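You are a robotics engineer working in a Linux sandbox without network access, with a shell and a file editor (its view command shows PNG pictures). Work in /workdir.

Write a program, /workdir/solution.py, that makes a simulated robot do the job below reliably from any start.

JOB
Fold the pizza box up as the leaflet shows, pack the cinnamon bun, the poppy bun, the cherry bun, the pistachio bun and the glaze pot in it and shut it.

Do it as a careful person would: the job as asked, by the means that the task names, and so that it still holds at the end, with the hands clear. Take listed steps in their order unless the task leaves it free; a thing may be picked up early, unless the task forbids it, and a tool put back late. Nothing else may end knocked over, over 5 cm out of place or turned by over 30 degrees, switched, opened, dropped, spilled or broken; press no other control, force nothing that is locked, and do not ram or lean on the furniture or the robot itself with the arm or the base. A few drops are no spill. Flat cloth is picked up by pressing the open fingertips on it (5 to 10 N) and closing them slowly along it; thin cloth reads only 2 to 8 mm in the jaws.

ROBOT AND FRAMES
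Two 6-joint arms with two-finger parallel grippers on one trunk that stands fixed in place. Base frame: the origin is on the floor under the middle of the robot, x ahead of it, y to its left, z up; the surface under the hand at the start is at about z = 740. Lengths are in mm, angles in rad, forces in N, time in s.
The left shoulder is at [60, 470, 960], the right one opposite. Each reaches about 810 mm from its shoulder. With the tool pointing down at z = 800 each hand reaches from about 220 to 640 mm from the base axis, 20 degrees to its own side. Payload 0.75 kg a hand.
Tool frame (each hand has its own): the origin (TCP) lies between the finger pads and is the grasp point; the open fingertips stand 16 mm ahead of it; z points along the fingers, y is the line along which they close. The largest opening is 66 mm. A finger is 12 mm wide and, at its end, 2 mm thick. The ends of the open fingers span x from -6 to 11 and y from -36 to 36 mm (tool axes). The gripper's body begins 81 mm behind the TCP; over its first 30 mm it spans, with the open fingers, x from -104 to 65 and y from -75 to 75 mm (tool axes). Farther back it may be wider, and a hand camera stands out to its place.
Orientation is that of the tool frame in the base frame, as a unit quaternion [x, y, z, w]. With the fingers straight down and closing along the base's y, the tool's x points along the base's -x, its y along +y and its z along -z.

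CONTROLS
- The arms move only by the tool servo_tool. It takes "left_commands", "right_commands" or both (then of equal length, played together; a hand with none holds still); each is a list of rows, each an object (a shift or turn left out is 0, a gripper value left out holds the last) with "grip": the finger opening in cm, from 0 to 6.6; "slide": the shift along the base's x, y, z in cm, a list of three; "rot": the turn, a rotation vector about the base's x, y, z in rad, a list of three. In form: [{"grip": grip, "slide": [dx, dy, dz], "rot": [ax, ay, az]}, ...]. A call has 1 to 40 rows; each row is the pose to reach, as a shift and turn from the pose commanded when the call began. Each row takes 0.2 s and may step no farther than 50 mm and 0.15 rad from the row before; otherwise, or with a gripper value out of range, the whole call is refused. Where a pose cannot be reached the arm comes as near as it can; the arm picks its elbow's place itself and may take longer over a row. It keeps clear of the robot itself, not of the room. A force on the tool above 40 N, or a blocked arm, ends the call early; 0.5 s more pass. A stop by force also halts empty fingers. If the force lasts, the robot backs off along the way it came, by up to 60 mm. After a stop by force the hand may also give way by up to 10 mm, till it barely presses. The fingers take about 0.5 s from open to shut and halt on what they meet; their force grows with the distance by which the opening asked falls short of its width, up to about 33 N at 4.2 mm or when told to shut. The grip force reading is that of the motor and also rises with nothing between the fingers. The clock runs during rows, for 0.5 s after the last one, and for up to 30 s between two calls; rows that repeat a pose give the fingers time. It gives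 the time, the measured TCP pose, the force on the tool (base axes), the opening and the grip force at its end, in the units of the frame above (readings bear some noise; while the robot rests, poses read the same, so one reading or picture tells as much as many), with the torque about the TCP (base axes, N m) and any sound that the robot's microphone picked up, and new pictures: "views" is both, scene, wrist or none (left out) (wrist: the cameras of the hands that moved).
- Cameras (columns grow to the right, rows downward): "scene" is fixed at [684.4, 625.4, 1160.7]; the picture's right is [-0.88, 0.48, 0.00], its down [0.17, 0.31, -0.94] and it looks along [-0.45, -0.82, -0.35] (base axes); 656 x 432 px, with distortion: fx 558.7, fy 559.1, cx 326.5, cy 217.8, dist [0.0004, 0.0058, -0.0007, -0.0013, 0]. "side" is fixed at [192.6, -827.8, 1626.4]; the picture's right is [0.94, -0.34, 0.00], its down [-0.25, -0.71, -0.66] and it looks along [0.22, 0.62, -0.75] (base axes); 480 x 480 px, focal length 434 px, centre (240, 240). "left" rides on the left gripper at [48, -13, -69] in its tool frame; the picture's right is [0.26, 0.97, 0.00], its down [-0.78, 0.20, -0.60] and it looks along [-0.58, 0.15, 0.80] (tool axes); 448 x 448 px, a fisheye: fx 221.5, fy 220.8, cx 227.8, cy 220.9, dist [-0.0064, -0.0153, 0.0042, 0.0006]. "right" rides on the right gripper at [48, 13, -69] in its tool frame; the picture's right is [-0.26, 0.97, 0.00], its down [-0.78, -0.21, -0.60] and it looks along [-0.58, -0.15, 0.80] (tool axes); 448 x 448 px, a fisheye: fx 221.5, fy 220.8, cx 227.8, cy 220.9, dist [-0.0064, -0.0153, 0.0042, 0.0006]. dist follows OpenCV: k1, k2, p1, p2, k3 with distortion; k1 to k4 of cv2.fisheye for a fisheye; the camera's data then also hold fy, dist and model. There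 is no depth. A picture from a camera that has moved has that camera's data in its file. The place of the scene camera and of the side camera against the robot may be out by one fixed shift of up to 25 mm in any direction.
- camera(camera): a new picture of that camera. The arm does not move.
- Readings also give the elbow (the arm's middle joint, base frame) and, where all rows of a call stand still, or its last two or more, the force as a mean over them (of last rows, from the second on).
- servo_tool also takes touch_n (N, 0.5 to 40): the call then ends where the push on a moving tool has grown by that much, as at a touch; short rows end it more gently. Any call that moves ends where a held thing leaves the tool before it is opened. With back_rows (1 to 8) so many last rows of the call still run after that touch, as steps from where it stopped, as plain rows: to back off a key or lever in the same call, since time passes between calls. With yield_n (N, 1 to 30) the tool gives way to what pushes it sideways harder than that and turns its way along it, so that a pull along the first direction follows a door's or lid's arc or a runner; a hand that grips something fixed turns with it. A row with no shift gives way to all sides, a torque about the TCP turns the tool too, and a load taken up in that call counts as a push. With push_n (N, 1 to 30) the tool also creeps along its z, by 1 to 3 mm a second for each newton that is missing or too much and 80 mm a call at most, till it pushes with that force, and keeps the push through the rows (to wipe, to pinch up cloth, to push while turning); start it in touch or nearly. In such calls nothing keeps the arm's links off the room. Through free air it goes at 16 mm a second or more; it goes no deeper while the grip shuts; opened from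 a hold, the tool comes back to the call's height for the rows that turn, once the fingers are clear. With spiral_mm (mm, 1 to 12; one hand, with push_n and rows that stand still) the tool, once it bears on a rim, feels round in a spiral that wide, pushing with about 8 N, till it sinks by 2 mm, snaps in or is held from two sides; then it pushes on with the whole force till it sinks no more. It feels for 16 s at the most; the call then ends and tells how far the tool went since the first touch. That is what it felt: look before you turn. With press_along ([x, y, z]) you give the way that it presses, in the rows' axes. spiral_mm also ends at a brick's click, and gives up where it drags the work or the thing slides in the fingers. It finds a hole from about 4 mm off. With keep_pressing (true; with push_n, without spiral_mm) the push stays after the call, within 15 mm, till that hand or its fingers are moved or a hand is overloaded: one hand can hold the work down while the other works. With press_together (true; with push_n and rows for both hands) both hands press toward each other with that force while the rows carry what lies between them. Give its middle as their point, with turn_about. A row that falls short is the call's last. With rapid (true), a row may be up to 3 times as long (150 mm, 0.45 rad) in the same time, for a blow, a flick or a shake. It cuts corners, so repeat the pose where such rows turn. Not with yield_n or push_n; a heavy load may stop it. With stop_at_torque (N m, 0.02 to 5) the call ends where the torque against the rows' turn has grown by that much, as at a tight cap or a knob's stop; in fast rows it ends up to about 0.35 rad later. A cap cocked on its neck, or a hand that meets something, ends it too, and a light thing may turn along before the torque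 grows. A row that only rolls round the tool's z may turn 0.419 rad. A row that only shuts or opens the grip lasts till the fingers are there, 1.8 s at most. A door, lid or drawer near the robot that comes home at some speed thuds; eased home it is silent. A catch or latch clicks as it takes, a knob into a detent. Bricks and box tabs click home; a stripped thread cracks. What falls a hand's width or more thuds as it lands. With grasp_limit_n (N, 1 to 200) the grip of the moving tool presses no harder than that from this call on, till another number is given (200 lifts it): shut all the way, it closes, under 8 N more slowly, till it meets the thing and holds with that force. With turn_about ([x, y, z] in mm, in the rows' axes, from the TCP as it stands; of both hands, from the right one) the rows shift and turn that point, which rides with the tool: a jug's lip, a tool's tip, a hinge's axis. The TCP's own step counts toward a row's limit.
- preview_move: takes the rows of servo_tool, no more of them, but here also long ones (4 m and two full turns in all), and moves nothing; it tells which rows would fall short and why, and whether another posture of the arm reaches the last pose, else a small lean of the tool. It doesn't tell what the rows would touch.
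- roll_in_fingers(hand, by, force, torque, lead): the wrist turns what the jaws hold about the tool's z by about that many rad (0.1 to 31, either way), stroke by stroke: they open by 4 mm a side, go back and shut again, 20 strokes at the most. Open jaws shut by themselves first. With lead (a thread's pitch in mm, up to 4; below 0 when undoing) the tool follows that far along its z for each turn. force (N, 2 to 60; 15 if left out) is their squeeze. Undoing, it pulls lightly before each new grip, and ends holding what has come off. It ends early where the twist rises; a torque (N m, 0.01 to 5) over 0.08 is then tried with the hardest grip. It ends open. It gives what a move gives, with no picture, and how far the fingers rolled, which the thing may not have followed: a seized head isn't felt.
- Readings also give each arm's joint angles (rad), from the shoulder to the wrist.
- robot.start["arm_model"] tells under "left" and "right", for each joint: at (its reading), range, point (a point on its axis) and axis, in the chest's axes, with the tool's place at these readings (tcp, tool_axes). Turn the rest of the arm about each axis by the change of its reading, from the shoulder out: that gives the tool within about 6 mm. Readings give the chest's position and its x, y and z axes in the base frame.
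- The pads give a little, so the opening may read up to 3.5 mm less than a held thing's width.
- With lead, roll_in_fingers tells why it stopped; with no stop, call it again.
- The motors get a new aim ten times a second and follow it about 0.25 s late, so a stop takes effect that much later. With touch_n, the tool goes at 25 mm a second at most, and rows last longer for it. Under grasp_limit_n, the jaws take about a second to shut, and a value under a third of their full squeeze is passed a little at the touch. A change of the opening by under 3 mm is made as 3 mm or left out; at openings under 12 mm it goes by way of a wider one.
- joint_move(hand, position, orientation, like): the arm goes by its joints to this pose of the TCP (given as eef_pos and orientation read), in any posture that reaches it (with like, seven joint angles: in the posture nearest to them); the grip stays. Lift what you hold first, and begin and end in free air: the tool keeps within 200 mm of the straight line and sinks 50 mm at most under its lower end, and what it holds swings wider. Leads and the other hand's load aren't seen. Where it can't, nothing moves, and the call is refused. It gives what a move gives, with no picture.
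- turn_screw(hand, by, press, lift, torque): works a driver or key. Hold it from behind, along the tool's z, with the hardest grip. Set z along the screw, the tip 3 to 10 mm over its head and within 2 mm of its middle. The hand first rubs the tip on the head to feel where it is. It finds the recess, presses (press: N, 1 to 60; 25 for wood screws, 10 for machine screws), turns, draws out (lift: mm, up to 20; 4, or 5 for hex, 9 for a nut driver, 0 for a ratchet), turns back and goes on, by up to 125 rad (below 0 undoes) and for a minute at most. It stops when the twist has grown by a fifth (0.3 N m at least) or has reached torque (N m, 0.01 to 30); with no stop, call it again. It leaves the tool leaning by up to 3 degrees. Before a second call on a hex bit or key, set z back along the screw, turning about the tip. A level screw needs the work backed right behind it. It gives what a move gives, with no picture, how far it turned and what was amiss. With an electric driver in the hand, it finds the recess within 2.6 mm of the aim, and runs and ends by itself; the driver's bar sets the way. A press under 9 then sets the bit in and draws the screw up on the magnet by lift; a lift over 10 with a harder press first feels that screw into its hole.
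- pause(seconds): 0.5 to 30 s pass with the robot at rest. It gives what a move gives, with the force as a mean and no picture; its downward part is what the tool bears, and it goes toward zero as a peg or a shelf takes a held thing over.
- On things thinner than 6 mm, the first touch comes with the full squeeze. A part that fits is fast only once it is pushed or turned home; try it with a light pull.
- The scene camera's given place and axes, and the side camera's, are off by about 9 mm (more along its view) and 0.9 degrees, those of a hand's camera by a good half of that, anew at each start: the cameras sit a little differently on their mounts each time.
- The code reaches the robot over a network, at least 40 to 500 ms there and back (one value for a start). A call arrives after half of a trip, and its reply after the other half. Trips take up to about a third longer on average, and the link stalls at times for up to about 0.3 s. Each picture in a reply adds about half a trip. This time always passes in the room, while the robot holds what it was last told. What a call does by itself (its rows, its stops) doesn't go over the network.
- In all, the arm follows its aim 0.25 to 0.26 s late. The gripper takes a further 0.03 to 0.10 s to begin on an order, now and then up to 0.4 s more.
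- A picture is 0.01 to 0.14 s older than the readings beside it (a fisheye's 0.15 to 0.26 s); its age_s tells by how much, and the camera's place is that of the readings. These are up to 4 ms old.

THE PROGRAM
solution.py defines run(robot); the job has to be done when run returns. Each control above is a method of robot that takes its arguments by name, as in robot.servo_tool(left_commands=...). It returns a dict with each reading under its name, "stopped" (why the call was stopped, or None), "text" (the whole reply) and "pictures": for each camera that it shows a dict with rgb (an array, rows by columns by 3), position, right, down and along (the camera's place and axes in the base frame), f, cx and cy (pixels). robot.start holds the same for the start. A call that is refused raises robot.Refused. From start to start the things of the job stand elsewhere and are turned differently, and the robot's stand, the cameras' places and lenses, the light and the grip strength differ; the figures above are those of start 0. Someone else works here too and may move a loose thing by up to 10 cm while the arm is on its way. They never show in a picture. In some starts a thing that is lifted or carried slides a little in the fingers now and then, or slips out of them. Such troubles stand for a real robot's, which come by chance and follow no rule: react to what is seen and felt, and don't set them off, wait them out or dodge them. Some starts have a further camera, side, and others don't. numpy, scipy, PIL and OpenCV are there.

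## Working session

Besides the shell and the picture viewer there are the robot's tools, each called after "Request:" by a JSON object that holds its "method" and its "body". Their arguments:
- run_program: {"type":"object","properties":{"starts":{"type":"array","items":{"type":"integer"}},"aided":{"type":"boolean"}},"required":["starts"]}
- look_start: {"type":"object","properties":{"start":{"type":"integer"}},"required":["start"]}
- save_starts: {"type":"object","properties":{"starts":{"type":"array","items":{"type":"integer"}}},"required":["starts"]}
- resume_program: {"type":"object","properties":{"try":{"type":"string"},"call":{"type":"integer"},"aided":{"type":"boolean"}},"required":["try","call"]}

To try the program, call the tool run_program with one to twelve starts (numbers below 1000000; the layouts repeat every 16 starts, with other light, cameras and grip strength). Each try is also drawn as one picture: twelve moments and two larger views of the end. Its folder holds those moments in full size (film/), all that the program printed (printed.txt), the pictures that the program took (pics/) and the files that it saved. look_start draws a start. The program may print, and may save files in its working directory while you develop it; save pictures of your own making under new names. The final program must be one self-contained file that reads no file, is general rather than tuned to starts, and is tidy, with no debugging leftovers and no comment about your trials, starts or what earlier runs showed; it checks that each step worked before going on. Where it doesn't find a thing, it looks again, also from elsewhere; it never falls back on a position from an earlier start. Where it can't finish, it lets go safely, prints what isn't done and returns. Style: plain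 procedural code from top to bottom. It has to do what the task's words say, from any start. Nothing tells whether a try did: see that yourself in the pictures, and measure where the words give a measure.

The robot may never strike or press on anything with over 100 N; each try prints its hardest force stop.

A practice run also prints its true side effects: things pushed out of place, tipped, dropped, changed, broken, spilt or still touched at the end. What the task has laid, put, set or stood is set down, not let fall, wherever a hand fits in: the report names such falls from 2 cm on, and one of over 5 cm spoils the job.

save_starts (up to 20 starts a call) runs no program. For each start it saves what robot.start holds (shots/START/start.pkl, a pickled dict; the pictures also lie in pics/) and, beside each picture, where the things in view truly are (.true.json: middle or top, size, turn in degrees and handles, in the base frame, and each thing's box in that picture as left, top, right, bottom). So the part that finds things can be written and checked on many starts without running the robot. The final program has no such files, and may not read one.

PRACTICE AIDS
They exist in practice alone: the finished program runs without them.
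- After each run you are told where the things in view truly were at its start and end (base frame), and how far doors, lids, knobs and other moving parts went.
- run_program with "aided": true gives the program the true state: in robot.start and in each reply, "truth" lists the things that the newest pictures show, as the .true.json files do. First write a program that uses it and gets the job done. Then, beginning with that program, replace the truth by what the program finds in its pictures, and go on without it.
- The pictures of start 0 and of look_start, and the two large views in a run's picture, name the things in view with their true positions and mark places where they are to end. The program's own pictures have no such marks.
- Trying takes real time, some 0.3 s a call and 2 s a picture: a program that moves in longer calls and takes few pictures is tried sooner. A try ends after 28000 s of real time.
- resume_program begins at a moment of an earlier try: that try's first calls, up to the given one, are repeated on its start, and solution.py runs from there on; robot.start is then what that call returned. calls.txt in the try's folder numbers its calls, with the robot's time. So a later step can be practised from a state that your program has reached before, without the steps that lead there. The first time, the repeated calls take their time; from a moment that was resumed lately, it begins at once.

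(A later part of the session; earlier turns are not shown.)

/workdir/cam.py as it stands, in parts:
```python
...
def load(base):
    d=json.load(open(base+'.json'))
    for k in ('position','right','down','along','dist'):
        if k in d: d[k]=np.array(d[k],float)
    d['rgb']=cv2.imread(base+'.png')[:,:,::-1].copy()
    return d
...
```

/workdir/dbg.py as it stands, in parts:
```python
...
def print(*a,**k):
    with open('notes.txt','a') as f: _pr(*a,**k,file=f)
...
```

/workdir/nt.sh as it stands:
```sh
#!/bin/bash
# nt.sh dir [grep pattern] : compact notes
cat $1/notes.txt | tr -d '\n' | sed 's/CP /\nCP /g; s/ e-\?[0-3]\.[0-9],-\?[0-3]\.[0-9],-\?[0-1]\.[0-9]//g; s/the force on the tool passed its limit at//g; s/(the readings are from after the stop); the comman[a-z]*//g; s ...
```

Request:
{"method": "run_program", "body": {"starts": [112,98,99,100,117,103], "aided": true}}

```text
start 112: the program ran to its end; ended at 3021 s after 1332 calls; force stops 2, the hardest at 40 N; side effects: none; picture: runs/078_start112/film.png
truly, at the start (base frame, mm): pizza box middle [431.0, -176.0, 741.0], turned -175.0 degrees; cinnamon bun middle [328.0, 72.0, 762.0]; pizza box inside top [431.0, -178.0, 743.0], turned -175.0 degrees; poppy bun middle [294.0, 156.0, 762.0]; cherry bun middle [412.0, 106.0, 762.0]; pistachio bun middle [377.0, 189.0, 762.0]; glaze pot middle [495.0, 140.0, 764.0], turned -68.0 degrees; dark serving board middle [394.0, 148.0, 745.0], turned -68.0 degrees; pizza box right side middle [313.0, -187.0, 741.0], turned to 0.0 degrees (shut 90.0, open 0.0); pizza box right front ear middle [302.0, -65.0, 741.0], turned to -0.0 degrees (shut 90.0, open 0.0); pizza box front wall middle [419.0, -54.0, 741.0], turned to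 -0.0 degrees (shut 90.0, open 0.0); dark trug handle middle [675.0, 390.0, 748.0], turned -90.0 degrees; pizza box wall top middle [416.0, -24.0, 741.0], turned to -0.0 degrees (shut 90.0, open 0.0); pizza box inner wall middle [414.0, 5.0, 741.0], turned to 0.0 degrees (shut 90.0, open 0.0); pizza box right back ear middle [325.0, -309.0, 741.0], turned to 0.0 degrees (shut 90.0, open 0.0); pizza box back wall middle [442.0, -299.0, 741.0], turned to -0.0 degrees (shut 90.0, open 0.0)
truly, at the end (base frame, mm): pizza box middle [327.0, -136.0, 741.0], turned -171.0 degrees; cinnamon bun middle [293.0, -181.0, 755.0]; pizza box inside top [328.0, -137.0, 743.0], turned -171.0 degrees; poppy bun middle [375.0, -167.0, 755.0]; cherry bun middle [358.0, -80.0, 755.0]; pistachio bun middle [278.0, -99.0, 755.0]; glaze pot middle [328.0, -139.0, 757.0], turned -106.0 degrees; pizza box lid flap middle [369.0, -387.0, 925.0], turned to 67.6 degrees (shut 90.0, open 0.0); pizza box right lid wing middle [271.0, -338.0, 855.0], turned to 85.2 degrees (shut 90.0, open 0.0); pizza box lid middle [361.0, -336.0, 838.0], turned to 14.5 degrees (shut 90.0, open 0.0); pizza box left lid wing middle [446.0, -308.0, 855.0], turned to 85.4 degrees (shut 90.0, open 0.0); pizza box back wall middle [347.0, -253.0, 756.0], turned to 33.0 degrees (shut 90.0, open 0.0); pizza box right back ear middle [281.0, -240.0, 769.0], turned to 85.6 degrees (shut 90.0, open 0.0); pizza box left back ear middle [405.0, -220.0, 769.0], turned to 84.2 degrees (shut 90.0, open 0.0); dark serving board middle [394.0, 153.0, 745.0], turned -69.0 degrees; box leaflet middle [708.0, -504.0, 873.0], turned -93.0 degrees
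truly, parts that move: pizza box right side turns from 90 (shut) to 0 (open) degrees: 0 at the start, 0 to 139.1 on the way, 88.7 at the end; pizza box right front ear turns from 90 (shut) to 0 (open) degrees: -0 at the start, -6.7 to 145.5 on the way, 89.6 at the end; pizza box front wall turns from 90 (shut) to 0 (open) degrees: -0 at the start, -0.1 to 92.9 on the way, 89.5 at the end; pizza box wall top turns from 90 (shut) to 0 (open) degrees: -0 at the start, -0.1 to 98.4 on the way, 81 at the end; pizza box inner wall turns from 90 (shut) to 0 (open) degrees: 0 at the start, -3.9 to 108.9 on the way, 98.2 at the end; pizza box right back ear turns from 90 (shut) to 0 (open) degrees: 0 at the start, -6.8 to 145.9 on the way, 85.6 at the end; pizza box back wall turns from 90 (shut) to 0 (open) degrees: -0 at the start, -0.6 to 42.4 on the way, 33 at the end; pizza box left side turns from 90 (shut) to 0 (open) degrees: 0 at the start, 0 to 141.1 on the way, 88.8 at the end

start 98: the program ran to its end; ended at 1348 s after 601 calls; force stops 0; side effects: bun box lid is still touched; bun box right dust is still touched; picture: runs/078_start98/film.png
truly, at the start (base frame, mm): pizza box middle [433.0, -201.0, 741.0], turned 170.0 degrees; cinnamon bun middle [394.0, 164.0, 762.0]; pizza box inside top [433.0, -203.0, 743.0], turned 170.0 degrees; poppy bun middle [398.0, 254.0, 762.0]; cherry bun middle [484.0, 160.0, 762.0]; pistachio bun middle [488.0, 249.0, 762.0]; glaze pot middle [574.0, 156.0, 764.0], turned -93.0 degrees; dark serving board middle [486.0, 205.0, 745.0], turned -93.0 degrees; pizza box right side middle [317.0, -181.0, 741.0], turned to 0.0 degrees (shut 90.0, open 0.0); pizza box right front ear middle [338.0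, -60.0, 741.0], turned to -0.0 degrees (shut 90.0, open 0.0); pizza box front wall middle [454.0, -80.0, 741.0], turned to -0.0 degrees (shut 90.0, open 0.0); pizza box wall top middle [460.0, -50.0, 741.0], turned to -0.0 degrees (shut 90.0, open 0.0); pizza box right back ear middle [296.0, -302.0, 741.0], turned to 0.0 degrees (shut 90.0, open 0.0); pizza box inner wall middle [465.0, -21.0, 741.0], turned to -0.0 degrees (shut 90.0, open 0.0); pizza box back wall middle [412.0, -323.0, 741.0], turned to -0.0 degrees (shut 90.0, open 0.0); pizza box left side middle [550.0, -221.0, 741.0], turned to 0.0 degrees (shut 90.0, open 0.0)
truly, at the end (base frame, mm): pizza box middle [583.0, -531.0, 1021.0], turned 102.0 degrees; cinnamon bun middle [394.0, 164.0, 762.0]; pizza box inside top [581.0, -530.0, 1022.0], turned 102.0 degrees; poppy bun middle [398.0, 254.0, 762.0]; cherry bun middle [484.0, 160.0, 762.0]; pistachio bun middle [488.0, 249.0, 762.0]; glaze pot middle [574.0, 156.0, 764.0], turned -93.0 degrees; pizza box right lid wing middle [330.0, -497.0, 947.0], turned to 33.4 degrees (shut 90.0, open 0.0); pizza box lid middle [343.0, -551.0, 1036.0], turned to 3.8 degrees (shut 90.0, open 0.0); pizza box right back ear middle [480.0, -489.0, 982.0], turned to 83.7 degrees (shut 90.0, open 0.0); pizza box lid flap middle [249.0, -536.0, 1053.0], turned to 83.5 degrees (shut 90.0, open 0.0); pizza box back wall middle [460.0, -543.0, 1028.0], turned to -1.6 degrees (shut 90.0, open 0.0); pizza box left lid wing middle [349.0, -605.0, 1126.0], turned to -32.5 degrees (shut 90.0, open 0.0); pizza box left back ear middle [491.0, -542.0, 1095.0], turned to 82.2 degrees (shut 90.0, open 0.0); pizza box right side middle [573.0, -469.0, 949.0], turned to 88.7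 degrees (shut 90.0, open 0.0); pizza box left side middle [590.0, -546.0, 1115.0], turned to 88.7 degrees (shut 90.0, open 0.0)
truly, parts that move: pizza box right side turns from 90 (shut) to 0 (open) degrees: 0 at the start, 0 to 139.9 on the way, 88.7 at the end; pizza box right front ear turns from 90 (shut) to 0 (open) degrees: -0 at the start, -7.8 to 146.7 on the way, 89.6 at the end; pizza box front wall turns from 90 (shut) to 0 (open) degrees: -0 at the start, -0.1 to 91.4 on the way, 89.5 at the end; pizza box wall top turns from 90 (shut) to 0 (open) degrees: -0 at the start, -0.1 to 98.7 on the way, 80.6 at the end; pizza box right back ear turns from 90 (shut) to 0 (open) degrees: 0 at the start, -8.1 to 144.3 on the way, 83.7 at the end; pizza box inner wall turns from 90 (shut) to 0 (open) degrees: -0 at the start, -2.5 to 109.5 on the way, 98.6 at the end; pizza box back wall turns from 90 (shut) to 0 (open) degrees: -0 at the start, -2.6 to 12.4 on the way, -1.6 at the end; pizza box left side turns from 90 (shut) to 0 (open) degrees: 0 at the start, 0 to 141.1 on the way, 88.7 at the end

start 99: the program ran to its end; ended at 1846 s after 875 calls; force stops 1, the hardest at 40 N; side effects: none; picture: runs/078_start99/film.png
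truly, at the start (base frame, mm): pizza box middle [392.0, -210.0, 741.0], turned -167.0 degrees; cinnamon bun middle [327.0, 106.0, 762.0]; pizza box inside top [392.0, -212.0, 743.0], turned -167.0 degrees; poppy bun middle [328.0, 196.0, 762.0]; cherry bun middle [418.0, 105.0, 762.0]; pistachio bun middle [418.0, 195.0, 762.0]; glaze pot middle [507.0, 105.0, 764.0], turned -90.0 degrees; dark serving board middle [418.0, 150.0, 745.0], turned -90.0 degrees; pizza box right front ear middle [249.0, -118.0, 741.0], turned to -0.0 degrees (shut 90.0, open 0.0); pizza box right side middle [277.0, -237.0, 741.0], turned to 0.0 degrees (shut 90.0, open 0.0); pizza box front wall middle [364.0, -90.0, 741.0], turned to -0.0 degrees (shut 90.0, open 0.0); pizza box wall top middle [357.0, -61.0, 741.0], turned to -0.0 degrees (shut 90.0, open 0.0); pizza box inner wall middle [350.0, -33.0, 741.0], turned to 0.0 degrees (shut 90.0, open 0.0); pizza box left front ear middle [479.0, -64.0, 741.0], turned to -0.0 degrees (shut 90.0, open 0.0); pizza box left side middle [507.0, -183.0, 741.0], turned to 0.0 degrees (shut 90.0, open 0.0); pizza box right back ear middle [305.0, -357.0, 741.0], turned to 0.0 degrees (shut 90.0, open 0.0)
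truly, at the end (base frame, mm): pizza box middle [311.0, -53.0, 741.0], turned 180.0 degrees; cinnamon bun middle [269.0, -98.0, 755.0]; pizza box inside top [311.0, -54.0, 743.0], turned 180.0 degrees; poppy bun middle [356.0, -102.0, 755.0]; cherry bun middle [355.0, -10.0, 755.0]; pistachio bun middle [270.0, -9.0, 755.0]; glaze pot middle [310.0, -58.0, 757.0], turned -135.0 degrees; dark serving board middle [418.0, 150.0, 745.0], turned -90.0 degrees; pizza box back wall middle [310.0, -149.0, 768.0], turned to 90.4 degrees (shut 90.0, open 0.0); pizza box left back ear middle [373.0, -146.0, 768.0], turned to 90.0 degrees (shut 90.0, open 0.0); pizza box wall top middle [311.0, 41.0, 795.0], turned to 80.1 degrees (shut 90.0, open 0.0); dark trug handle middle [675.0, 440.0, 748.0], turned -90.0 degrees; pizza box right back ear middle [248.0, -146.0, 768.0], turned to 90.0 degrees (shut 90.0, open 0.0); pizza box front wall middle [311.0, 44.0, 768.0], turned to 89.6 degrees (shut 90.0, open 0.0); pizza box left front ear middle [373.0, 41.0, 768.0], turned to 89.6 degrees (shut 90.0, open 0.0); pizza box inner wall middle [311.0, 37.0, 770.0], turned to 99.0 degrees (shut 90.0, open 0.0)
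truly, parts that move: pizza box right front ear turns from 90 (shut) to 0 (open) degrees: -0 at the start, -9.3 to 146.7 on the way, 89.6 at the end; pizza box right side turns from 90 (shut) to 0 (open) degrees: 0 at the start, 0 to 140.6 on the way, 89.5 at the end; pizza box front wall turns from 90 (shut) to 0 (open) degrees: -0 at the start, -0.2 to 91.5 on the way, 89.6 at the end; pizza box wall top turns from 90 (shut) to 0 (open) degrees: -0 at the start, -0.1 to 96.4 on the way, 80.1 at the end; pizza box inner wall turns from 90 (shut) to 0 (open) degrees: 0 at the start, -3.5 to 109.7 on the way, 99 at the end; pizza box left front ear turns from 90 (shut) to 0 (open) degrees: -0 at the start, -11.1 to 141.5 on the way, 89.6 at the end; pizza box left side turns from 90 (shut) to 0 (open) degrees: 0 at the start, 0 to 141.4 on the way, 89.5 at the end; pizza box right back ear turns from 90 (shut) to 0 (open) degrees: 0 at the start, -9.5 to 145.5 on the way, 90 at the end

start 100: the program ran to its end; ended at 2308 s after 976 calls; force stops 1, the hardest at 40 N; side effects: none; picture: runs/078_start100/film.png
truly, at the start (base frame, mm): pizza box middle [489.0, -118.0, 741.0], turned -175.0 degrees; cinnamon bun middle [387.0, 153.0, 762.0]; pizza box inside top [489.0, -120.0, 743.0], turned -175.0 degrees; poppy bun middle [383.0, 243.0, 762.0]; cherry bun middle [477.0, 157.0, 762.0]; pistachio bun middle [472.0, 246.0, 762.0]; glaze pot middle [567.0, 161.0, 764.0], turned -87.0 degrees; pizza box right side middle [371.0, -127.0, 741.0], turned to 0.0 degrees (shut 90.0, open 0.0); pizza box right front ear middle [362.0, -5.0, 741.0], turned to -0.0 degrees (shut 90.0, open 0.0); pizza box right back ear middle [381.0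, -250.0, 741.0], turned to 0.0 degrees (shut 90.0, open 0.0); pizza box front wall middle [479.0, 5.0, 741.0], turned to -0.0 degrees (shut 90.0, open 0.0); pizza box back wall middle [499.0, -241.0, 741.0], turned to -0.0 degrees (shut 90.0, open 0.0); pizza box wall top middle [477.0, 35.0, 741.0], turned to -0.0 degrees (shut 90.0, open 0.0); pizza box inner wall middle [475.0, 64.0, 741.0], turned to 0.0 degrees (shut 90.0, open 0.0); pizza box right lid wing middle [401.0, -371.0, 741.0], turned to 0.0 degrees (shut 90.0, open 0.0); dark serving board middle [475.0, 202.0, 745.0], turned -87.0 degrees
truly, at the end (base frame, mm): pizza box middle [380.0, -125.0, 741.0], turned 178.0 degrees; cinnamon bun middle [387.0, 153.0, 762.0]; pizza box inside top [380.0, -126.0, 743.0], turned 178.0 degrees; poppy bun middle [383.0, 243.0, 762.0]; cherry bun middle [477.0, 157.0, 762.0]; pistachio bun middle [472.0, 246.0, 762.0]; glaze pot middle [567.0, 161.0, 764.0], turned -87.0 degrees; pizza box lid flap middle [368.0, -479.0, 742.0], turned to 0.0 degrees (shut 90.0, open 0.0); pizza box lid middle [372.0, -366.0, 741.0], turned to 0.0 degrees (shut 90.0, open 0.0); pizza box right lid wing middle [264.0, -366.0, 742.0], turned to 0.2 degrees (shut 90.0, open 0.0); pizza box left lid wing middle [480.0, -373.0, 742.0], turned to 0.1 degrees (shut 90.0, open 0.0); dark serving board middle [475.0, 202.0, 745.0], turned -87.0 degrees; pizza box back wall middle [376.0, -248.0, 741.0], turned to -0.0 degrees (shut 90.0, open 0.0); pizza box right back ear middle [311.0, -219.0, 771.0], turned to 83.4 degrees (shut 90.0, open 0.0); pizza box left back ear middle [442.0, -224.0, 771.0], turned to 82.9 degrees (shut 90.0, open 0.0); pizza box right side middle [285.0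, -122.0, 768.0], turned to 83.4 degrees (shut 90.0, open 0.0)
truly, parts that move: pizza box right side turns from 90 (shut) to 0 (open) degrees: 0 at the start, 0 to 140.8 on the way, 83.4 at the end; pizza box right front ear turns from 90 (shut) to 0 (open) degrees: -0 at the start, -9.8 to 143.4 on the way, 85.3 at the end; pizza box right back ear turns from 90 (shut) to 0 (open) degrees: 0 at the start, -10 to 144.5 on the way, 83.4 at the end; pizza box front wall turns from 90 (shut) to 0 (open) degrees: -0 at the start, -0.1 to 96.4 on the way, 54.3 at the end; pizza box back wall turns from 90 (shut) to 0 (open) degrees: -0 at the start, -0.5 to 0.3 on the way, -0 at the end; pizza box wall top turns from 90 (shut) to 0 (open) degrees: -0 at the start, -0.1 to 79.1 on the way, 43.9 at the end; pizza box inner wall turns from 90 (shut) to 0 (open) degrees: 0 at the start, -1.4 to 113.4 on the way, 66 at the end; pizza box right lid wing turns from 90 (shut) to 0 (open) degrees: 0 at the start, 0 to 0.2 on the way, 0.2 at the end

start 117: the program ran to its end; ended at 1999 s after 902 calls; force stops 1, the hardest at 40 N; side effects: none; picture: runs/078_start117/film.png
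truly, at the start (base frame, mm): pizza box middle [448.0, -108.0, 741.0], turned -166.0 degrees; cinnamon bun middle [429.0, 176.0, 762.0]; pizza box inside top [448.0, -110.0, 743.0], turned -166.0 degrees; poppy bun middle [411.0, 264.0, 762.0]; cherry bun middle [517.0, 193.0, 762.0]; pistachio bun middle [499.0, 281.0, 762.0]; glaze pot middle [605.0, 212.0, 764.0], turned -78.0 degrees; pizza box right front ear middle [304.0, -18.0, 741.0], turned to -0.0 degrees (shut 90.0, open 0.0); pizza box front wall middle [418.0, 11.0, 741.0], turned to -0.0 degrees (shut 90.0, open 0.0); pizza box wall top middle [411.0, 40.0, 741.0], turned to -0.0 degrees (shut 90.0, open 0.0); pizza box right side middle [333.0, -137.0, 741.0], turned to -0.0 degrees (shut 90.0, open 0.0); pizza box inner wall middle [404.0, 69.0, 741.0], turned to -0.0 degrees (shut 90.0, open 0.0); pizza box left front ear middle [533.0, 39.0, 741.0], turned to -0.0 degrees (shut 90.0, open 0.0); pizza box left side middle [562.0, -80.0, 741.0], turned to 0.0 degrees (shut 90.0, open 0.0); pizza box right back ear middle [362.0, -256.0, 741.0], turned to 0.0 degrees (shut 90.0, open 0.0); pizza box back wall middle [477.0, -228.0, 741.0], turned to -0.0 degrees (shut 90.0, open 0.0)
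truly, at the end (base frame, mm): pizza box middle [385.0, 25.0, 741.0], turned 180.0 degrees; cinnamon bun middle [344.0, -15.0, 755.0]; pizza box inside top [385.0, 23.0, 743.0], turned 180.0 degrees; poppy bun middle [427.0, -15.0, 755.0]; cherry bun middle [426.0, 68.0, 755.0]; pistachio bun middle [344.0, 67.0, 755.0]; glaze pot middle [388.0, 26.0, 757.0], turned -48.0 degrees; dark serving board middle [508.0, 239.0, 745.0], turned -79.0 degrees; pizza box wall top middle [385.0, 119.0, 795.0], turned to 80.3 degrees (shut 90.0, open 0.0); pizza box right front ear middle [323.0, 119.0, 768.0], turned to 89.6 degrees (shut 90.0, open 0.0); pizza box front wall middle [385.0, 122.0, 768.0], turned to 89.6 degrees (shut 90.0, open 0.0); pizza box inner wall middle [385.0, 115.0, 770.0], turned to 98.8 degrees (shut 90.0, open 0.0); pizza box lid flap middle [385.0, 111.0, 766.0], turned to 88.7 degrees (shut 90.0, open 0.0); pizza box left front ear middle [448.0, 118.0, 768.0], turned to 89.6 degrees (shut 90.0, open 0.0); pizza box lid middle [385.0, 20.0, 791.0], turned to 91.6 degrees (shut 90.0, open 0.0); pizza box right side middle [293.0, 25.0, 768.0], turned to 89.5 degrees (shut 90.0, open 0.0)
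truly, parts that move: pizza box right front ear turns from 90 (shut) to 0 (open) degrees: -0 at the start, -8.7 to 144.1 on the way, 89.6 at the end; pizza box front wall turns from 90 (shut) to 0 (open) degrees: -0 at the start, -0.1 to 91.5 on the way, 89.6 at the end; pizza box wall top turns from 90 (shut) to 0 (open) degrees: -0 at the start, -0.1 to 96 on the way, 80.3 at the end; pizza box right side turns from 90 (shut) to 0 (open) degrees: -0 at the start, -0 to 140.3 on the way, 89.5 at the end; pizza box inner wall turns from 90 (shut) to 0 (open) degrees: -0 at the start, -3.9 to 109.3 on the way, 98.8 at the end; pizza box left front ear turns from 90 (shut) to 0 (open) degrees: -0 at the start, -11.5 to 142.9 on the way, 89.6 at the end; pizza box left side turns from 90 (shut) to 0 (open) degrees: 0 at the start, 0 to 141.6 on the way, 89.5 at the end; pizza box right back ear turns from 90 (shut) to 0 (open) degrees: 0 at the start, -8.9 to 146.3 on the way, 90 at the end

start 103: the program ran to its end; ended at 2027 s after 960 calls; force stops 3, the hardest at 40 N; side effects: none; picture: runs/078_start103/film.png
truly, at the start (base frame, mm): pizza box middle [422.0, -260.0, 741.0], turned -178.0 degrees; cinnamon bun middle [379.0, 77.0, 762.0]; pizza box inside top [422.0, -262.0, 743.0], turned -178.0 degrees; poppy bun middle [376.0, 167.0, 762.0]; cherry bun middle [470.0, 80.0, 762.0]; pistachio bun middle [465.0, 170.0, 762.0]; glaze pot middle [559.0, 84.0, 764.0], turned -88.0 degrees; pizza box right side middle [304.0, -265.0, 741.0], turned to 0.0 degrees (shut 90.0, open 0.0); pizza box right front ear middle [299.0, -143.0, 741.0], turned to -0.0 degrees (shut 90.0, open 0.0); pizza box front wall middle [417.0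, -137.0, 741.0], turned to -0.0 degrees (shut 90.0, open 0.0); dark serving board middle [467.0, 126.0, 745.0], turned -88.0 degrees; pizza box wall top middle [415.0, -107.0, 741.0], turned to -0.0 degrees (shut 90.0, open 0.0); pizza box inner wall middle [414.0, -77.0, 741.0], turned to 0.0 degrees (shut 90.0, open 0.0); pizza box right back ear middle [309.0, -387.0, 741.0], turned to 0.0 degrees (shut 90.0, open 0.0); pizza box left side middle [540.0, -255.0, 741.0], turned to 0.0 degrees (shut 90.0, open 0.0); pizza box back wall middle [427.0, -383.0, 741.0], turned to -0.0 degrees (shut 90.0, open 0.0)
truly, at the end (base frame, mm): pizza box middle [332.0, -73.0, 741.0], turned 179.0 degrees; cinnamon bun middle [292.0, -116.0, 755.0]; pizza box inside top [332.0, -75.0, 743.0], turned 179.0 degrees; poppy bun middle [374.0, -123.0, 755.0]; cherry bun middle [373.0, -32.0, 755.0]; pistachio bun middle [291.0, -33.0, 755.0]; glaze pot middle [333.0, -81.0, 757.0], turned -148.0 degrees; pizza box back wall middle [331.0, -170.0, 768.0], turned to 90.4 degrees (shut 90.0, open 0.0); dark serving board middle [467.0, 126.0, 745.0], turned -88.0 degrees; pizza box left back ear middle [393.0, -168.0, 768.0], turned to 90.0 degrees (shut 90.0, open 0.0); pizza box right back ear middle [268.0, -166.0, 768.0], turned to 90.0 degrees (shut 90.0, open 0.0); pizza box wall top middle [334.0, 20.0, 795.0], turned to 80.6 degrees (shut 90.0, open 0.0); pizza box front wall middle [334.0, 23.0, 768.0], turned to 89.5 degrees (shut 90.0, open 0.0); pizza box inner wall middle [334.0, 16.0, 770.0], turned to 98.5 degrees (shut 90.0, open 0.0); pizza box right front ear middle [271.0, 21.0, 768.0], turned to 89.6 degrees (shut 90.0, open 0.0); pizza box left front ear middle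 [396.0, 19.0, 768.0], turned to 89.6 degrees (shut 90.0, open 0.0)
truly, parts that move: pizza box right side turns from 90 (shut) to 0 (open) degrees: 0 at the start, 0 to 140.8 on the way, 89.5 at the end; pizza box right front ear turns from 90 (shut) to 0 (open) degrees: -0 at the start, -9.8 to 146.5 on the way, 89.6 at the end; pizza box front wall turns from 90 (shut) to 0 (open) degrees: -0 at the start, -0.2 to 91.3 on the way, 89.5 at the end; pizza box wall top turns from 90 (shut) to 0 (open) degrees: -0 at the start, -0.1 to 96.8 on the way, 80.6 at the end; pizza box inner wall turns from 90 (shut) to 0 (open) degrees: 0 at the start, -1.4 to 109.3 on the way, 98.5 at the end; pizza box right back ear turns from 90 (shut) to 0 (open) degrees: 0 at the start, -10.1 to 145 on the way, 90 at the end; pizza box left side turns from 90 (shut) to 0 (open) degrees: 0 at the start, 0 to 141.4 on the way, 89.5 at the end; pizza box back wall turns from 90 (shut) to 0 (open) degrees: -0 at the start, -0.8 to 90.4 on the way, 90.4 at the end
```

```bash
cd /workdir; ./nt.sh runs/078_start98 | cut -c1-1800; echo; echo ======; ./nt.sh runs/078_start100 | tail -n 2 | cut -c1-5000
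```

```text
CAL gauge [-4.2  1. ] -0.1 
CP raise_sides call 57 t=143 box 429,-199 y170 |rs -0(0) g1.2 c-5 t-14=12 |rs 12(12) c-0 t-6=63 |rs 35(33) r3.5=79 o=140 |rs 84(82) |ls 0(0) g0.1 g0.3 c-0 t-13=12 |ls 12(12) c-0 t-6=62 |ls 35(34) r3.5=82 o=141 |ls 83(83) f87/7 
CP turn_ears_in call 170 t=425 box 432,-201 y169 |rfe -2(-1) e147/82 |rfe 88(86) rs 80(81) |lfe -2(-1) e143/84 |lfe 86(84) ls 83(82) |lbe -2(-1) e142/84 |lbe 82(84) ls 82(82) |rbe 1(-1) e144/83 |rbe 83(85) rs 82(81) 
CP roll_front call 273 t=619 box 429,-199 y170 |wt 1(-0) [room -12,-1.00>66 to 390,-270 y180] | g-0.3 g1.0 c-0 t0=27/14 |wt 10(10) c-1 t-4=50/11 |wt 25(25) c-2 t-16=98/10 ~ |wt 54(54) 
CP roll call 348 t=795 box 389,-292 y180 [room -107,-1.00>48 to 372,-120 y180] | CAL | w2.21/54/1 67/36/-2 36/51/0 F-2:49/51/0 F6:68/51/0 F5:89/51/0 F-6:88/50/0 F4:89/55/1 F5:91/57/4 F8:91/58/14 F10:91/56/34 F13:91/50/55 F1:89/95/59 F-0:89/96/64 w22.2 g19:89/94/68 w20.8 g21:89/89/74 w20.2 g20:89/88/76 w20.0 g20:89/87/77 w20.0 g19:89/87/78 w19.8 g18:89/86/79 S w19.5 z13.0 F18 89/84/81 [] w18.0 g8:89/78/91 w15.8 g8:89/74/97 w10.5 g5:90/70/108 w8.8 g8:90/70/110 S w8.5 z8.7 F19 90/77/103 [] w16.2 g0:90/78/101 w13.2 g1:90/78/101 w9.0 g8:90/79/101 S w8.5 z8.7 F22 90/80/100 ['click, click'] |fw 92(90) 
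CP raise_lid_flaps call 472 t=1039 box 371,-119 y181 |f 2(0) g-0.0 g1.0 c-2 t-15=11 |f 11(11) c-0 t-4=63 |f 35(34) r2.0=89 o=142 |f 85(84) |rw 2(0) [room -17,-0.07>42 to 432,-96 y180] | g1.0 c-8 t-6=37 |rw 18(16) c-9 t-2=67 |rw 18(38) f47/7 e80.9,120.1,151.6 SHORT ['stopped in row 12 (right hand): the arm was blocked (forearm on something outside); the commanded pose is now the measured one'] |rw 18(38) f37/7 e36.9,-114.6,93.2 |rw 18(36) f25/7 e-76.0,-132.2,-14.0 Stopped, as the box is not to be seen. Not done: folding the lid's wings and flap, packing the buns and the pot, shutting the box.

======
CP roll_front call 288 t=697 box 406,-226 y179 |wt 2(-0) g0.9 c-1 t-14=5/-1 |wt 4(4) g1.1 c-4 t-0=31/15 |wt 13(12) c-1 t1=59/13 |wt 30(30) r2.0=64/27 o=79/26 |wt 54(55) 
CP roll call 362 t=892 box 406,-250 y179 [room -76,-1.00>46 to 366,-126 y180] | CAL | w2.0-0/45/10 68/29/3 37/43/10 F-2:49/43/10 F4:67/43/10 F4:88/43/10 F-7:88/43/10 F4:87/51/12 F5:91/51/13 F8:91/50/28 F12:91/49/42 F11:91/46/72 ~ ~ F-1:89/60/83 F0:90/62/89 ~ w14.9 g6:89/68/99 w13.2 g4:89/69/102 ~ w10.2 g2:90/70/108 w8.6 g13:90/71/109 S w8.9 z25.0 F18 90/72/108 [] w14.9 g2:89/68/102 ~ w12.9 g3:90/68/105 ~ w9.9 g3:90/69/109 S w8.9 z22.7 F18 90/72/108 [] w14.5 g3:89/67/104 ~ w12.2 g3:90/68/106 ~ w9.9 g4:90/69/109 S w8.6 z22.7 F23 90/73/107 [] |fw 52(52) wt 39(45) iw 71(64) [room 45,-1.00>46 to 366,-114 y180] | CAL | F6:61/45/64 F5:74/43/62 F5:88/43/62 F-6:91/42/62 F4:96/34/50 F2:85/39/51 F4:90/38/52 F12:95/38/52 F21:94/41/48 F36:94/43/47 F27:94/42/48 SHORT ['stopped in row 2 (left hand):  40 N '] |fw 56(54) wt 44(46) iw 61(60) CAL | F5:64/46/60 F4:75/43/60 F5:88/41/60 F-6:90/40/60 F3:83/44/54 F5:88/44/54 F4:87/44/57 F6:89/38/78 F8:89/38/91 F6:88/42/99 F5:89/49/104 ~ w15.5 g4:90/62/105 w13.5 g4:90/64/107 ~ w8.2 g33:90/67/113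 S w9.2 z20.9 F12 90/69/111 [] w15.2 g3:89/66/104 ~ w12.9 g2:90/66/107 w10.6 g2:90/67/110 w8.6 g11:90/68/112 S w8.6 z20.3 F17 90/69/111 [] w14.9 g2:89/66/105 w12.9 g3:90/66/108 w10.2 g2:90/67/111 w8.6 g13:90/71/109 S w8.9 z18.9 F19 90/72/108 [] |fw 56(54) wt 47(44) iw 61(65) CAL | F4:63/44/65 F4:76/43/64 F6:88/43/63 F-5:91/42/63 F4:85/43/63 F4:88/43/63 F2:88/43/63 F4:88/43/78 F6:91/41/87 F10:90/43/100 ~ F-2:89/56/101 ~ ~ w16.5 g2:89/65/102 w12.5 g3:90/66/107 ~ w9.9 g3:90/67/112 S w9.2 z19.3 F12 90/72/108 [] w16.2 g0:90/71/108 w13.2 g0:90/71/108 w10.2 g0:90/71/108 w8.9 g8:90/71/109 S w8.2 z25.7 F24 90/72/109 [] w14.5 g3:89/66/105 ~ w12.5 g3:90/67/108 ~ w9.6 g2:90/68/111 S w8.6 z18.5 F18 90/72/108 [] |fw 95(90) wt 41(72) iw 110(107) [room 39,0.02>52 to 372,-120 y180] | f101/2 CAL | f92/2 w16.8 g3:90/71/107 w13.2 g1:90/70/110 w11.2 g3:90/70/110 w8.9 g8:90/70/110 S w9.2 z5.4 F12 90/71/109 [] w14.9 g1:90/66/107 w12.5 g1:90/67/109 w9.2 g1:90/68/112 S w8.2 z10.0 F20 90/68/112 [] w15.8 g1:90/67/106 w13.2 g1:90/68/108 w10.9 g2:90/68/112 w8.2 g20:90/68/112 S w8.2 z11.2 F24 90/70/110 [] |fw 56(54) wt 40(44) iw 69(66) CAL | F4:62/44/65 F5:73/43/64 F5:87/43/64 F-6:90/42/64 F4:86/43/63 F4:87/43/63 F3:87/43/63 F3:87/43/77 F3:88/51/86 F6:89/53/99 F-2:89/57/106 ~ w15.8 g4:90/62/108 ~ w12.2 g2:90/64/111 w9.6 g4:90/66/113 S w8.2 z17.2 F16 90/67/113 [] w16.2 g2:89/66/104 w13.5 g2:90/67/106 w9.6 g2:90/69/110 S w8.9 z18.4 F15 90/72/108 [] w15.2 g2:89/65/105 w13.2 g3:90/66/108 ~ w10.2 g2:90/67/111 w8.6 g13:90/68/112 S w8.9 z18.1 F19 90/69/111 [] |fw 56(54) wt 41(44) iw 67(66) Stopped, as the front wall's tabs don't click home. Not done: rolling the front wall over, folding the lid's wings and flap, packing the buns and the pot, shutting the box.
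```

```bash
cd /workdir && ./nt.sh runs/078_start112 | tail -n 5 | cut -c1-5000
```

```text
CP roll call 469 t=1116 box 403,-279 y181 [room -101,-1.00>18 to 330,-150 y180] | [room 15,0.10>17 to 330,-150 y180] CAL | w2.1-0/55/1 68/36/-4 37/53/-1 F-2:51/53/-1 F5:68/53/-1 F7:92/51/-1 F-7:92/51/-1 F6:92/57/1 F8:93/60/4 F11:93/66/8 F18:92/67/15 SHORT ['stopped in row 5 (left hand):  40 N '] |fw 52(52) wt 58(56) iw 63(3) [room 18,-0.24>20 to 318,-144 y174] | [room 19,0.10>21 to 318,-114 y198] | [room 18,0.14>21 to 312,-120 y192] | CAL | F5:59/56/3 F4:75/56/3 F6:89/55/3 F-7:87/55/2 F6:87/58/3 F6:90/58/3 F8:91/58/13 F10:91/56/34 F13:91/49/58 F7:89/96/49 F1:89/97/62 w21.2 g20:89/94/67 w20.7 g19:89/92/69 w20.5 g18:89/92/70 w20.4 g18:89/91/71 w20.2 g17:89/90/72 w20.0 g17:89/90/73 S w20.3 z14.6 F17 89/88/75 [] w19.8 g12:89/84/82 w15.6 g11:89/74/97 w12.3 g8:90/70/105 w8.7 g11:90/71/109 S w9.0 z6.1 F16 90/80/100 ['click, click'] |fw 91(90) 
CP raise_lid_flaps call 708 t=1647 box 310,-119 y192 |f 1(0) g0.1 g0.4 c-1 t-15=2 |f 3(2) g-0.1 g0.9 c-2 t-14=3 |f 4(3) g0.2 c-12 t-2=39 |f 19(19) [room -19,0.30>40 to 330,-132 y180] | c-4 t-2=69 |f 37(37) r2.1=88 o=142 |f 85(84) |rw 2(0) [room -49,-0.51>43 to 420,-330 y180] | f88/2 g0.2 c0 t-13=16 |rw 17(16) c-1 t-4=68 |rw 36(36) r2.3=87 o=145 |rw 85(86) |lw 3(1) [room -4,0.22>40 to 408,-324 y180] | g0.1 g0.9 c-0 t-14=0 |lw 0(0) g1.2 c-1 t-14=0 |lw 2(0) g-0.1 g0.8 c-2 t-15=0 |lw 1(0) g1.0 c-2 t-15=0 |lw 1(0) g1.0 c-2 t-15=0 |lw 1(0) g0.5 c-2 t-15=0 |lw 2(0) g1.2 c-9 t-13=0 |lw 1(0) g0.6 c-10 t-13=3 |lw 4(3) g1.1 c-7 t-8=42 |lw 20(20) c-1 t-2=70 |lw 38(38) r2.2=89 o=145 |lw 86(86) [room 45,-1.00>4 to 300,-90 y180] | f95/2 [room 7,0.16>4 to 300,-90 y180] 
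CP pack call 1107 t=2592 box 300,-88 y182 {0.89 }gla:1,-3,-0  [cin r 0.109 l0.15] . w46.1 g0.4 .  [pop l 0.054 l-0.42] . w45.8 g0.6 .  [che l 0.061 l-0.42] . w46.0 g0.9 .  [pis l 0.094 l0.00] . w46.1 g0.0 .  [gla l 0.097 l-0.30] . w39.6 g7.4 . | f102/2 <0.73>cin:2,-0,0 <0.73>pop:-1,-0,0 <0.73>che:1,1,-0 <0.76>pis:1,-0,0 <0.95>gla:-0,-1,-0 
CP close_box call 1282 t=2892 box 303,-88 y181 | f101/2 lift:0/9/68/85/86 |bw 21(0) l 3(-2) f72/7 118:0/29/68/85/86 L3 L4 L4:0/44/68/85/85 L10 L18 |l 91(20) f103/2 e-0.5,4.2,-0.2 
CP end call 1331 t=3016 box 313,-68 y187 
```

View /workdir/runs/078_start112/film.png

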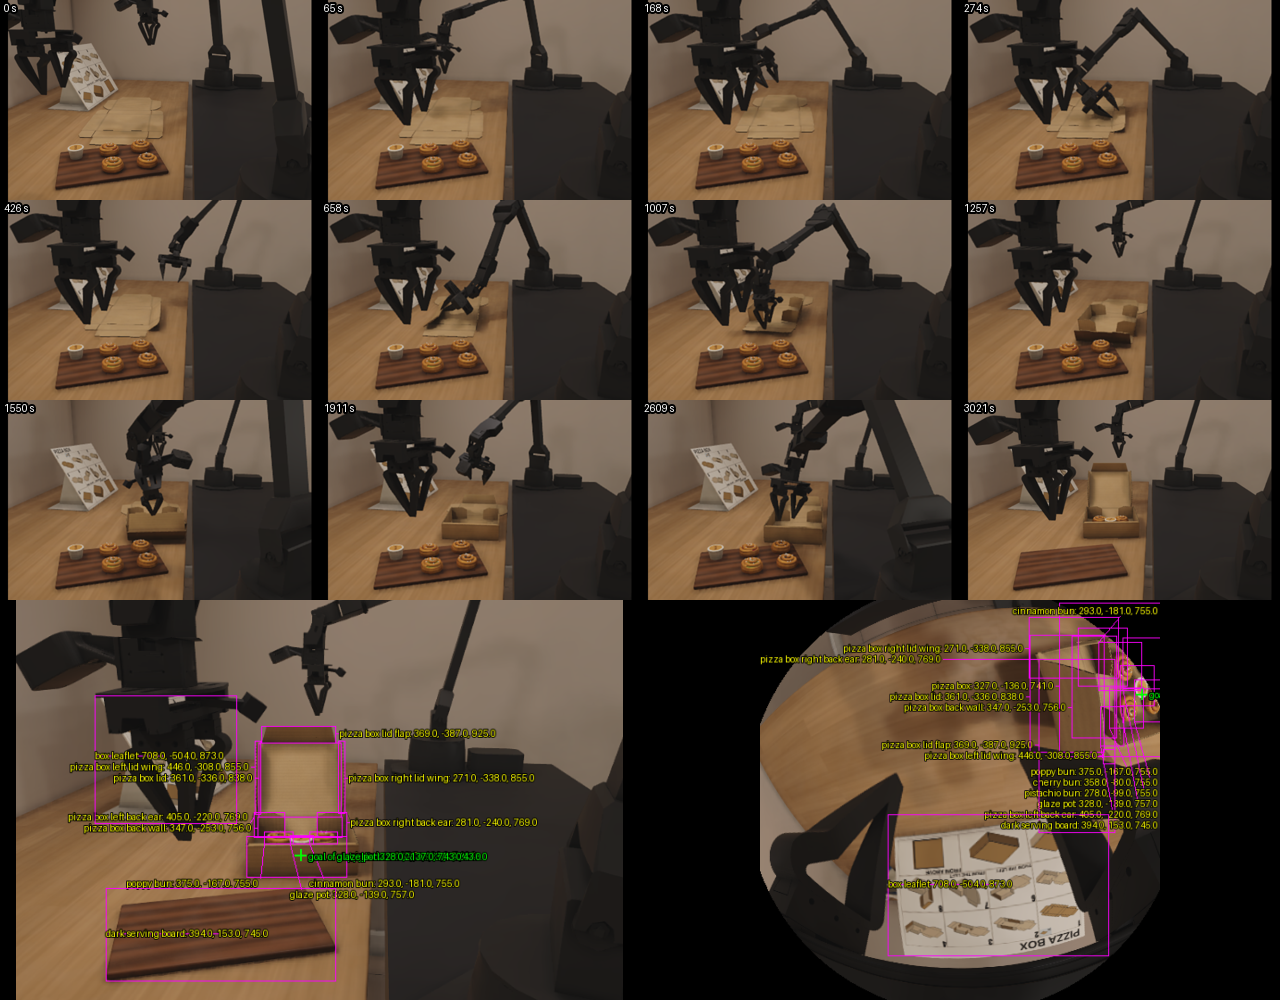

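```bash
cd /workdir && cat tmp/lg.py; ls runs/078_start112 runs/078_start112/film; sed -n '1278,1332p' runs/078_start112/calls.txt | cut -c1-120
```

```text
# lg.py run first last cols [overlay] : montage of logged pictures by call number
exec(open('/workdir/off.py').read())
L=load_log(sys.argv[1]); a,b=int(sys.argv[2]),int(sys.argv[3]); S=[x for x in L if a<=x['call']<=b]
ims=[]
for i,x in enumerate(S):
    v=view_of(x); ARM[x['hand']]['cal']=x['cal']
    if len(sys.argv)>5:
        k=[i for i,y in enumerate(L) if y is x][0]; n=next((y for y in L[k+1:] if y['tag']!=x['tag'] or y['box'][1]!=x['box'][1]),L[-1])
        BOX.update(at=n['box'][0],yaw=n['box'][1]); ANGLE.update(n['angle']); ims.append(overlay(v,int(sys.argv[5])))
    else: ims.append(x['pic']['rgb'][:,:,::-1])
mont(ims,'tmp/a.png',int(sys.argv[4]),labels=[x['call'] for x in S])
runs/078_start112:
calls.txt
cp.pkl
film
film.png
log.pkl
notes.txt
pics
printed.txt
solution.py

runs/078_start112/film:
00_0s.png
01_65s.png
02_168s.png
03_274s.png
04_426s.png
05_658s.png
06_1007s.png
07_1257s.png
08_1550s.png
09_1911s.png
10_2609s.png
11_3021s.png
1278 2885.2 s camera
1279 2888.3 s servo_tool
1280 2889.7 s pause
1281 2890.0 s camera
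1282 2892.0 s pause
1283 2895.3 s servo_tool
1284 2896.6 s pause
1285 2896.8 s camera
1286 2899.6 s servo_tool
1287 2900.9 s pause
1288 2901.2 s camera
1289 2906.8 s servo_tool
1290 2910.3 s servo_tool
1291 2911.4 s servo_tool
1292 2912.6 s servo_tool
1293 2913.8 s servo_tool
1294 2915.3 s servo_tool
1295 2917.6 s servo_tool
1296 2923.0 s servo_tool
1297 2924.1 s servo_tool
1298 2925.3 s servo_tool
1299 2926.6 s servo_tool
1300 2928.2 s servo_tool
1301 2935.5 s servo_tool
1302 2941.2 s pause
1303 2944.0 s servo_tool
1304 2945.8 s servo_tool
1305 2947.3 s servo_tool
1306 2954.1 s servo_tool
1307 2955.4 s pause
1308 2955.7 s camera
1309 2960.0 s servo_tool
1310 2961.3 s pause
1311 2961.6 s camera
1312 2969.5 s servo_tool
1313 2971.1 s servo_tool
1314 2978.7 s servo_tool
1315 2982.6 s servo_tool
1316 2984.1 s servo_tool
1317 2985.7 s servo_tool
1318 2987.2 s servo_tool
1319 2988.8 s servo_tool
1320 2990.4 s servo_tool
1321 2995.1 s servo_tool
1322 2998.0 s servo_tool
1323 3000.8 s servo_tool
1324 3004.2 s servo_tool
1325 3007.3 s servo_tool
1326 3008.6 s pause
1327 3008.8 s camera
1328 3012.9 s servo_tool
1329 3014.3 s pause
1330 3014.6 s camera
1331 3016.5 s pause
1332 3020.3 s servo_tool
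```

```bash
cd /workdir && cat off.py; cat > tmp/hist.py <<'E'
import pickle,sys,numpy as np
L=pickle.load(open('runs/%s/log.pkl'%sys.argv[1],'rb')); a,b=int(sys.argv[2]),int(sys.argv[3]); keys=sys.argv[4].split(',')
last=None
for x in L:
    if a<=x['call']<=b:
        T=x['truth']; s=' '.join('%s=%s'%(k,('%.0f'%T['pizza box '+k]['now'] if 'pizza box '+k in x['fresh'] else '-')) for k in keys)
        p=T['pizza box']['centre'] if 'pizza box' in x['fresh'] else None
        s+=' box %s'%(p,)
        if s!=last: print(x['call'],x['hand'][0],x['tag'],s,np.round(x['box'][0][:2]),round(np.degrees(x['box'][1])))
        last=s
E
python3 tmp/hist.py 078_start112 770 1332 "lid flap,lid,back wall" | cut -c1-140; python3 tmp/lg.py 078_start112 1284 1330 3
```

```text
# offline helpers
import sys,pickle,time,glob,json; sys.path.insert(0,"/workdir")
exec(open('/workdir/core.py').read()); exec(open('/workdir/see.py').read()); exec(open('/workdir/look.py').read())
from mont import mont
np.set_printoptions(precision=1,suppress=True,linewidth=200)
def debug(*a,**k): print(*a,**k)
draw_blank()
def mount_of(h,pos,quat,pic):
    R=Rotation.from_quat(quat).as_matrix(); u,s,v=np.linalg.svd(np.column_stack([pic['right'],pic['down'],pic['along']]))
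    return R.T@u@v, R.T@(np.array(pic['position'])-pos)-TIP*UP
def overlay(view,scale=2,names=None):
    im=cv2.resize(view['lens']['rgb'][:,:,::-1],None,fx=scale,fy=scale,interpolation=cv2.INTER_CUBIC).copy()
    fr=cv2.resize(view['free'],None,fx=scale,fy=scale); im[fr<.5]=im[fr<.5]//2+np.array([60,0,0],np.uint8)
    idx,face,at,n,bare=visible_marks(view); r=agreement([view])
    for a,b,k in zip(at,bare,r):
        cv2.circle(im,tuple(np.round(((a+.5)*scale-.5)*8).astype(int)),10,((0,255,0) if b else (255,255,0)) if k>.4 else ((0,0,255) if b else (255,0,255)),-1,cv2.LINE_AA,3)
    return im
def load_log(run):
    L=pickle.load(open(sorted(glob.glob('/workdir/runs/%s*/log.pkl'%run))[0],'rb'))
    for a in L:
        a['pic']['rgb']=cv2.imdecode(a['pic']['png'],-1); ARM[a['hand']]={'cal':a['cal'].copy(),'mount':a['mount']}
    return L
def view_of(a): return as_view(a['hand'],a['q'],a['pic'])
def alias(n):
    n=n[10:]
    return 'flap' if 'flap' in n else n.replace('lid wing','wing')
def true_box(T,fresh=None):
    b=T['pizza box']; c=complex(*b['centre'][:2]); r=np.exp(1j*np.radians(b['yaw']))*9000
    for k,v in {'right side':91.5,'left side':-91.5,'front wall':-96.5j,'back wall':96.5j}.items():
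        if 'pizza box '+k in T and (fresh is None or 'pizza box '+k in fresh): r+=(complex(*T['pizza box '+k]['pivot'][:2])-c)*np.conj(v)
    return np.array([c.real,c.imag,TABLE]),np.angle(r)%(2*np.pi)
def chart_im():
    im=np.dstack([np.clip(CHART['inside']*2+60*(CHART['inside']>0),0,255),np.clip(CHART['clear']*2,0,255)*(CHART['inside']>0),255*(CHART['clear']<0)]).astype(np.uint8).copy()
    for p in mark_points(np.arange(len(BLANK['panel'])),np.zeros(len(BLANK['panel']))): cv2.circle(im,tuple(((p-GROUND[0,0])[:2]/4).astype(int)),0,(0,0,0))
    return im
780 r flap lid flap=19 lid=-0 back wall=0 box [334.0, -136.0, 741.0] [ 330. -132.] 180
796 r flap lid flap=37 lid=-0 back wall=0 box [327.0, -122.0, 741.0] [ 332. -133.] 182
813 r flap lid flap=84 lid=0 back wall=-0 box [318.0, -120.0, 741.0] [ 326. -119.] 182
833 r right wing lid flap=84 lid=0 back wall=-0 box [421.0, -335.0, 742.0] [ 420. -330.] 180
836 r right wing lid flap=- lid=- back wall=-0 box [421.0, -335.0, 742.0] [ 420. -330.] 180
847 r right wing lid flap=84 lid=-0 back wall=0 box [428.0, -334.0, 741.0] [ 423. -331.] 181
850 r right wing lid flap=- lid=- back wall=0 box [428.0, -334.0, 741.0] [ 423. -331.] 181
861 r right wing lid flap=83 lid=-0 back wall=0 box [430.0, -330.0, 741.0] [ 428. -330.] 183
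864 r right wing lid flap=- lid=- back wall=0 box [430.0, -330.0, 741.0] [ 428. -330.] 183
878 r right wing lid flap=83 lid=0 back wall=-0 box [425.0, -329.0, 742.0] [ 430. -327.] 185
881 r right wing lid flap=- lid=- back wall=-0 box [425.0, -329.0, 742.0] [ 430. -327.] 185
884 r left wing lid flap=83 lid=0 back wall=-0 box [425.0, -329.0, 742.0] [ 426. -325.] 186
887 r left wing lid flap=- lid=0 back wall=-0 box [425.0, -329.0, 742.0] [ 426. -325.] 186
898 r left wing lid flap=83 lid=0 back wall=-0 box [410.0, -332.0, 742.0] [ 408. -324.] 180
901 r left wing lid flap=- lid=- back wall=-0 box [410.0, -332.0, 742.0] [ 408. -324.] 180
917 r left wing lid flap=83 lid=0 back wall=-0 box [408.0, -331.0, 742.0] [ 410. -328.] 183
920 r left wing lid flap=- lid=0 back wall=-0 box [408.0, -331.0, 742.0] [ 410. -328.] 183
934 r left wing lid flap=83 lid=0 back wall=-0 box [406.0, -331.0, 742.0] [ 409. -328.] 182
937 r left wing lid flap=- lid=0 back wall=-0 box [406.0, -331.0, 742.0] [ 409. -328.] 182
952 r left wing lid flap=83 lid=0 back wall=-0 box [404.0, -329.0, 742.0] [ 407. -327.] 181
969 r left wing lid flap=83 lid=0 back wall=-0 box [401.0, -326.0, 742.0] [ 405. -325.] 180
986 r left wing lid flap=83 lid=0 back wall=-0 box [399.0, -325.0, 742.0] [ 402. -322.] 179
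1003 r left wing lid flap=83 lid=0 back wall=-0 box [395.0, -322.0, 741.0] [ 400. -322.] 178
1020 r left wing lid flap=83 lid=0 back wall=-0 box [377.0, -321.0, 741.0] [ 396. -319.] 177
1037 r left wing lid flap=83 lid=-0 back wall=0 box [358.0, -318.0, 741.0] [ 378. -318.] 176
1055 r left wing lid flap=83 lid=0 back wall=-0 box [336.0, -321.0, 742.0] [ 359. -315.] 176
1072 r left wing lid flap=83 lid=-0 back wall=0 box [328.0, -319.0, 741.0] [ 336. -319.] 178
1089 r left wing lid flap=67 lid=-0 back wall=0 box [323.0, -311.0, 741.0] [ 329. -316.] 177
1092 r left wing lid flap=- lid=-0 back wall=0 box [323.0, -311.0, 741.0] [ 329. -316.] 177
1103 r front wall lid flap=- lid=- back wall=- box [303.0, -93.0, 741.0] [300. -90.] 180
1111 l front wall lid flap=67 lid=-0 back wall=- box [303.0, -93.0, 741.0] [301. -89.] 182
1114 l front wall lid flap=67 lid=- back wall=- box [303.0, -93.0, 741.0] [301. -89.] 182
1120 l front wall lid flap=67 lid=-0 back wall=- box [303.0, -93.0, 741.0] [301. -89.] 182
1123 l front wall lid flap=67 lid=- back wall=- box [303.0, -93.0, 741.0] [301. -89.] 182
1126 l front wall lid flap=67 lid=-0 back wall=- box [303.0, -93.0, 741.0] [301. -89.] 182
1129 l front wall lid flap=67 lid=- back wall=- box [303.0, -93.0, 741.0] [301. -89.] 182
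1139 r front wall lid flap=- lid=- back wall=- box [303.0, -93.0, 741.0] [301. -89.] 182
1143 l front wall lid flap=67 lid=-0 back wall=- box [303.0, -93.0, 741.0] [301. -89.] 182
1157 r front wall lid flap=- lid=- back wall=- box [303.0, -93.0, 741.0] [301. -89.] 182
1181 r front wall lid flap=- lid=- back wall=0 box [303.0, -93.0, 741.0] [301. -89.] 182
1185 l front wall lid flap=67 lid=- back wall=- box [303.0, -93.0, 741.0] [301. -89.] 182
1203 l front wall lid flap=- lid=- back wall=0 box [303.0, -93.0, 741.0] [301. -89.] 182
1208 l front wall lid flap=67 lid=- back wall=- box [303.0, -93.0, 741.0] [301. -89.] 182
1226 l front wall lid flap=- lid=- back wall=- box [304.0, -92.0, 741.0] [301. -89.] 182
1232 l front wall lid flap=67 lid=-0 back wall=- box [304.0, -92.0, 741.0] [301. -89.] 182
1247 l front wall lid flap=- lid=- back wall=- box [304.0, -92.0, 741.0] [301. -89.] 182
1253 l front wall lid flap=67 lid=-0 back wall=- box [304.0, -92.0, 741.0] [301. -89.] 182
1274 l front wall lid flap=- lid=- back wall=- box [304.0, -92.0, 741.0] [301. -89.] 182
1278 r front wall lid flap=- lid=- back wall=0 box [304.0, -92.0, 741.0] [301. -89.] 182
1281 r front wall lid flap=- lid=- back wall=- box [304.0, -92.0, 741.0] [301. -89.] 182
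1308 r lid lid flap=- lid=-2 back wall=- box [304.0, -90.0, 741.0] [302. -88.] 182
1311 r lid lid flap=68 lid=- back wall=- box [304.0, -90.0, 741.0] [302. -88.] 182
1327 r floor lid flap=84 lid=20 back wall=41 box [315.0, -75.0, 741.0] [306. -85.] 180
```

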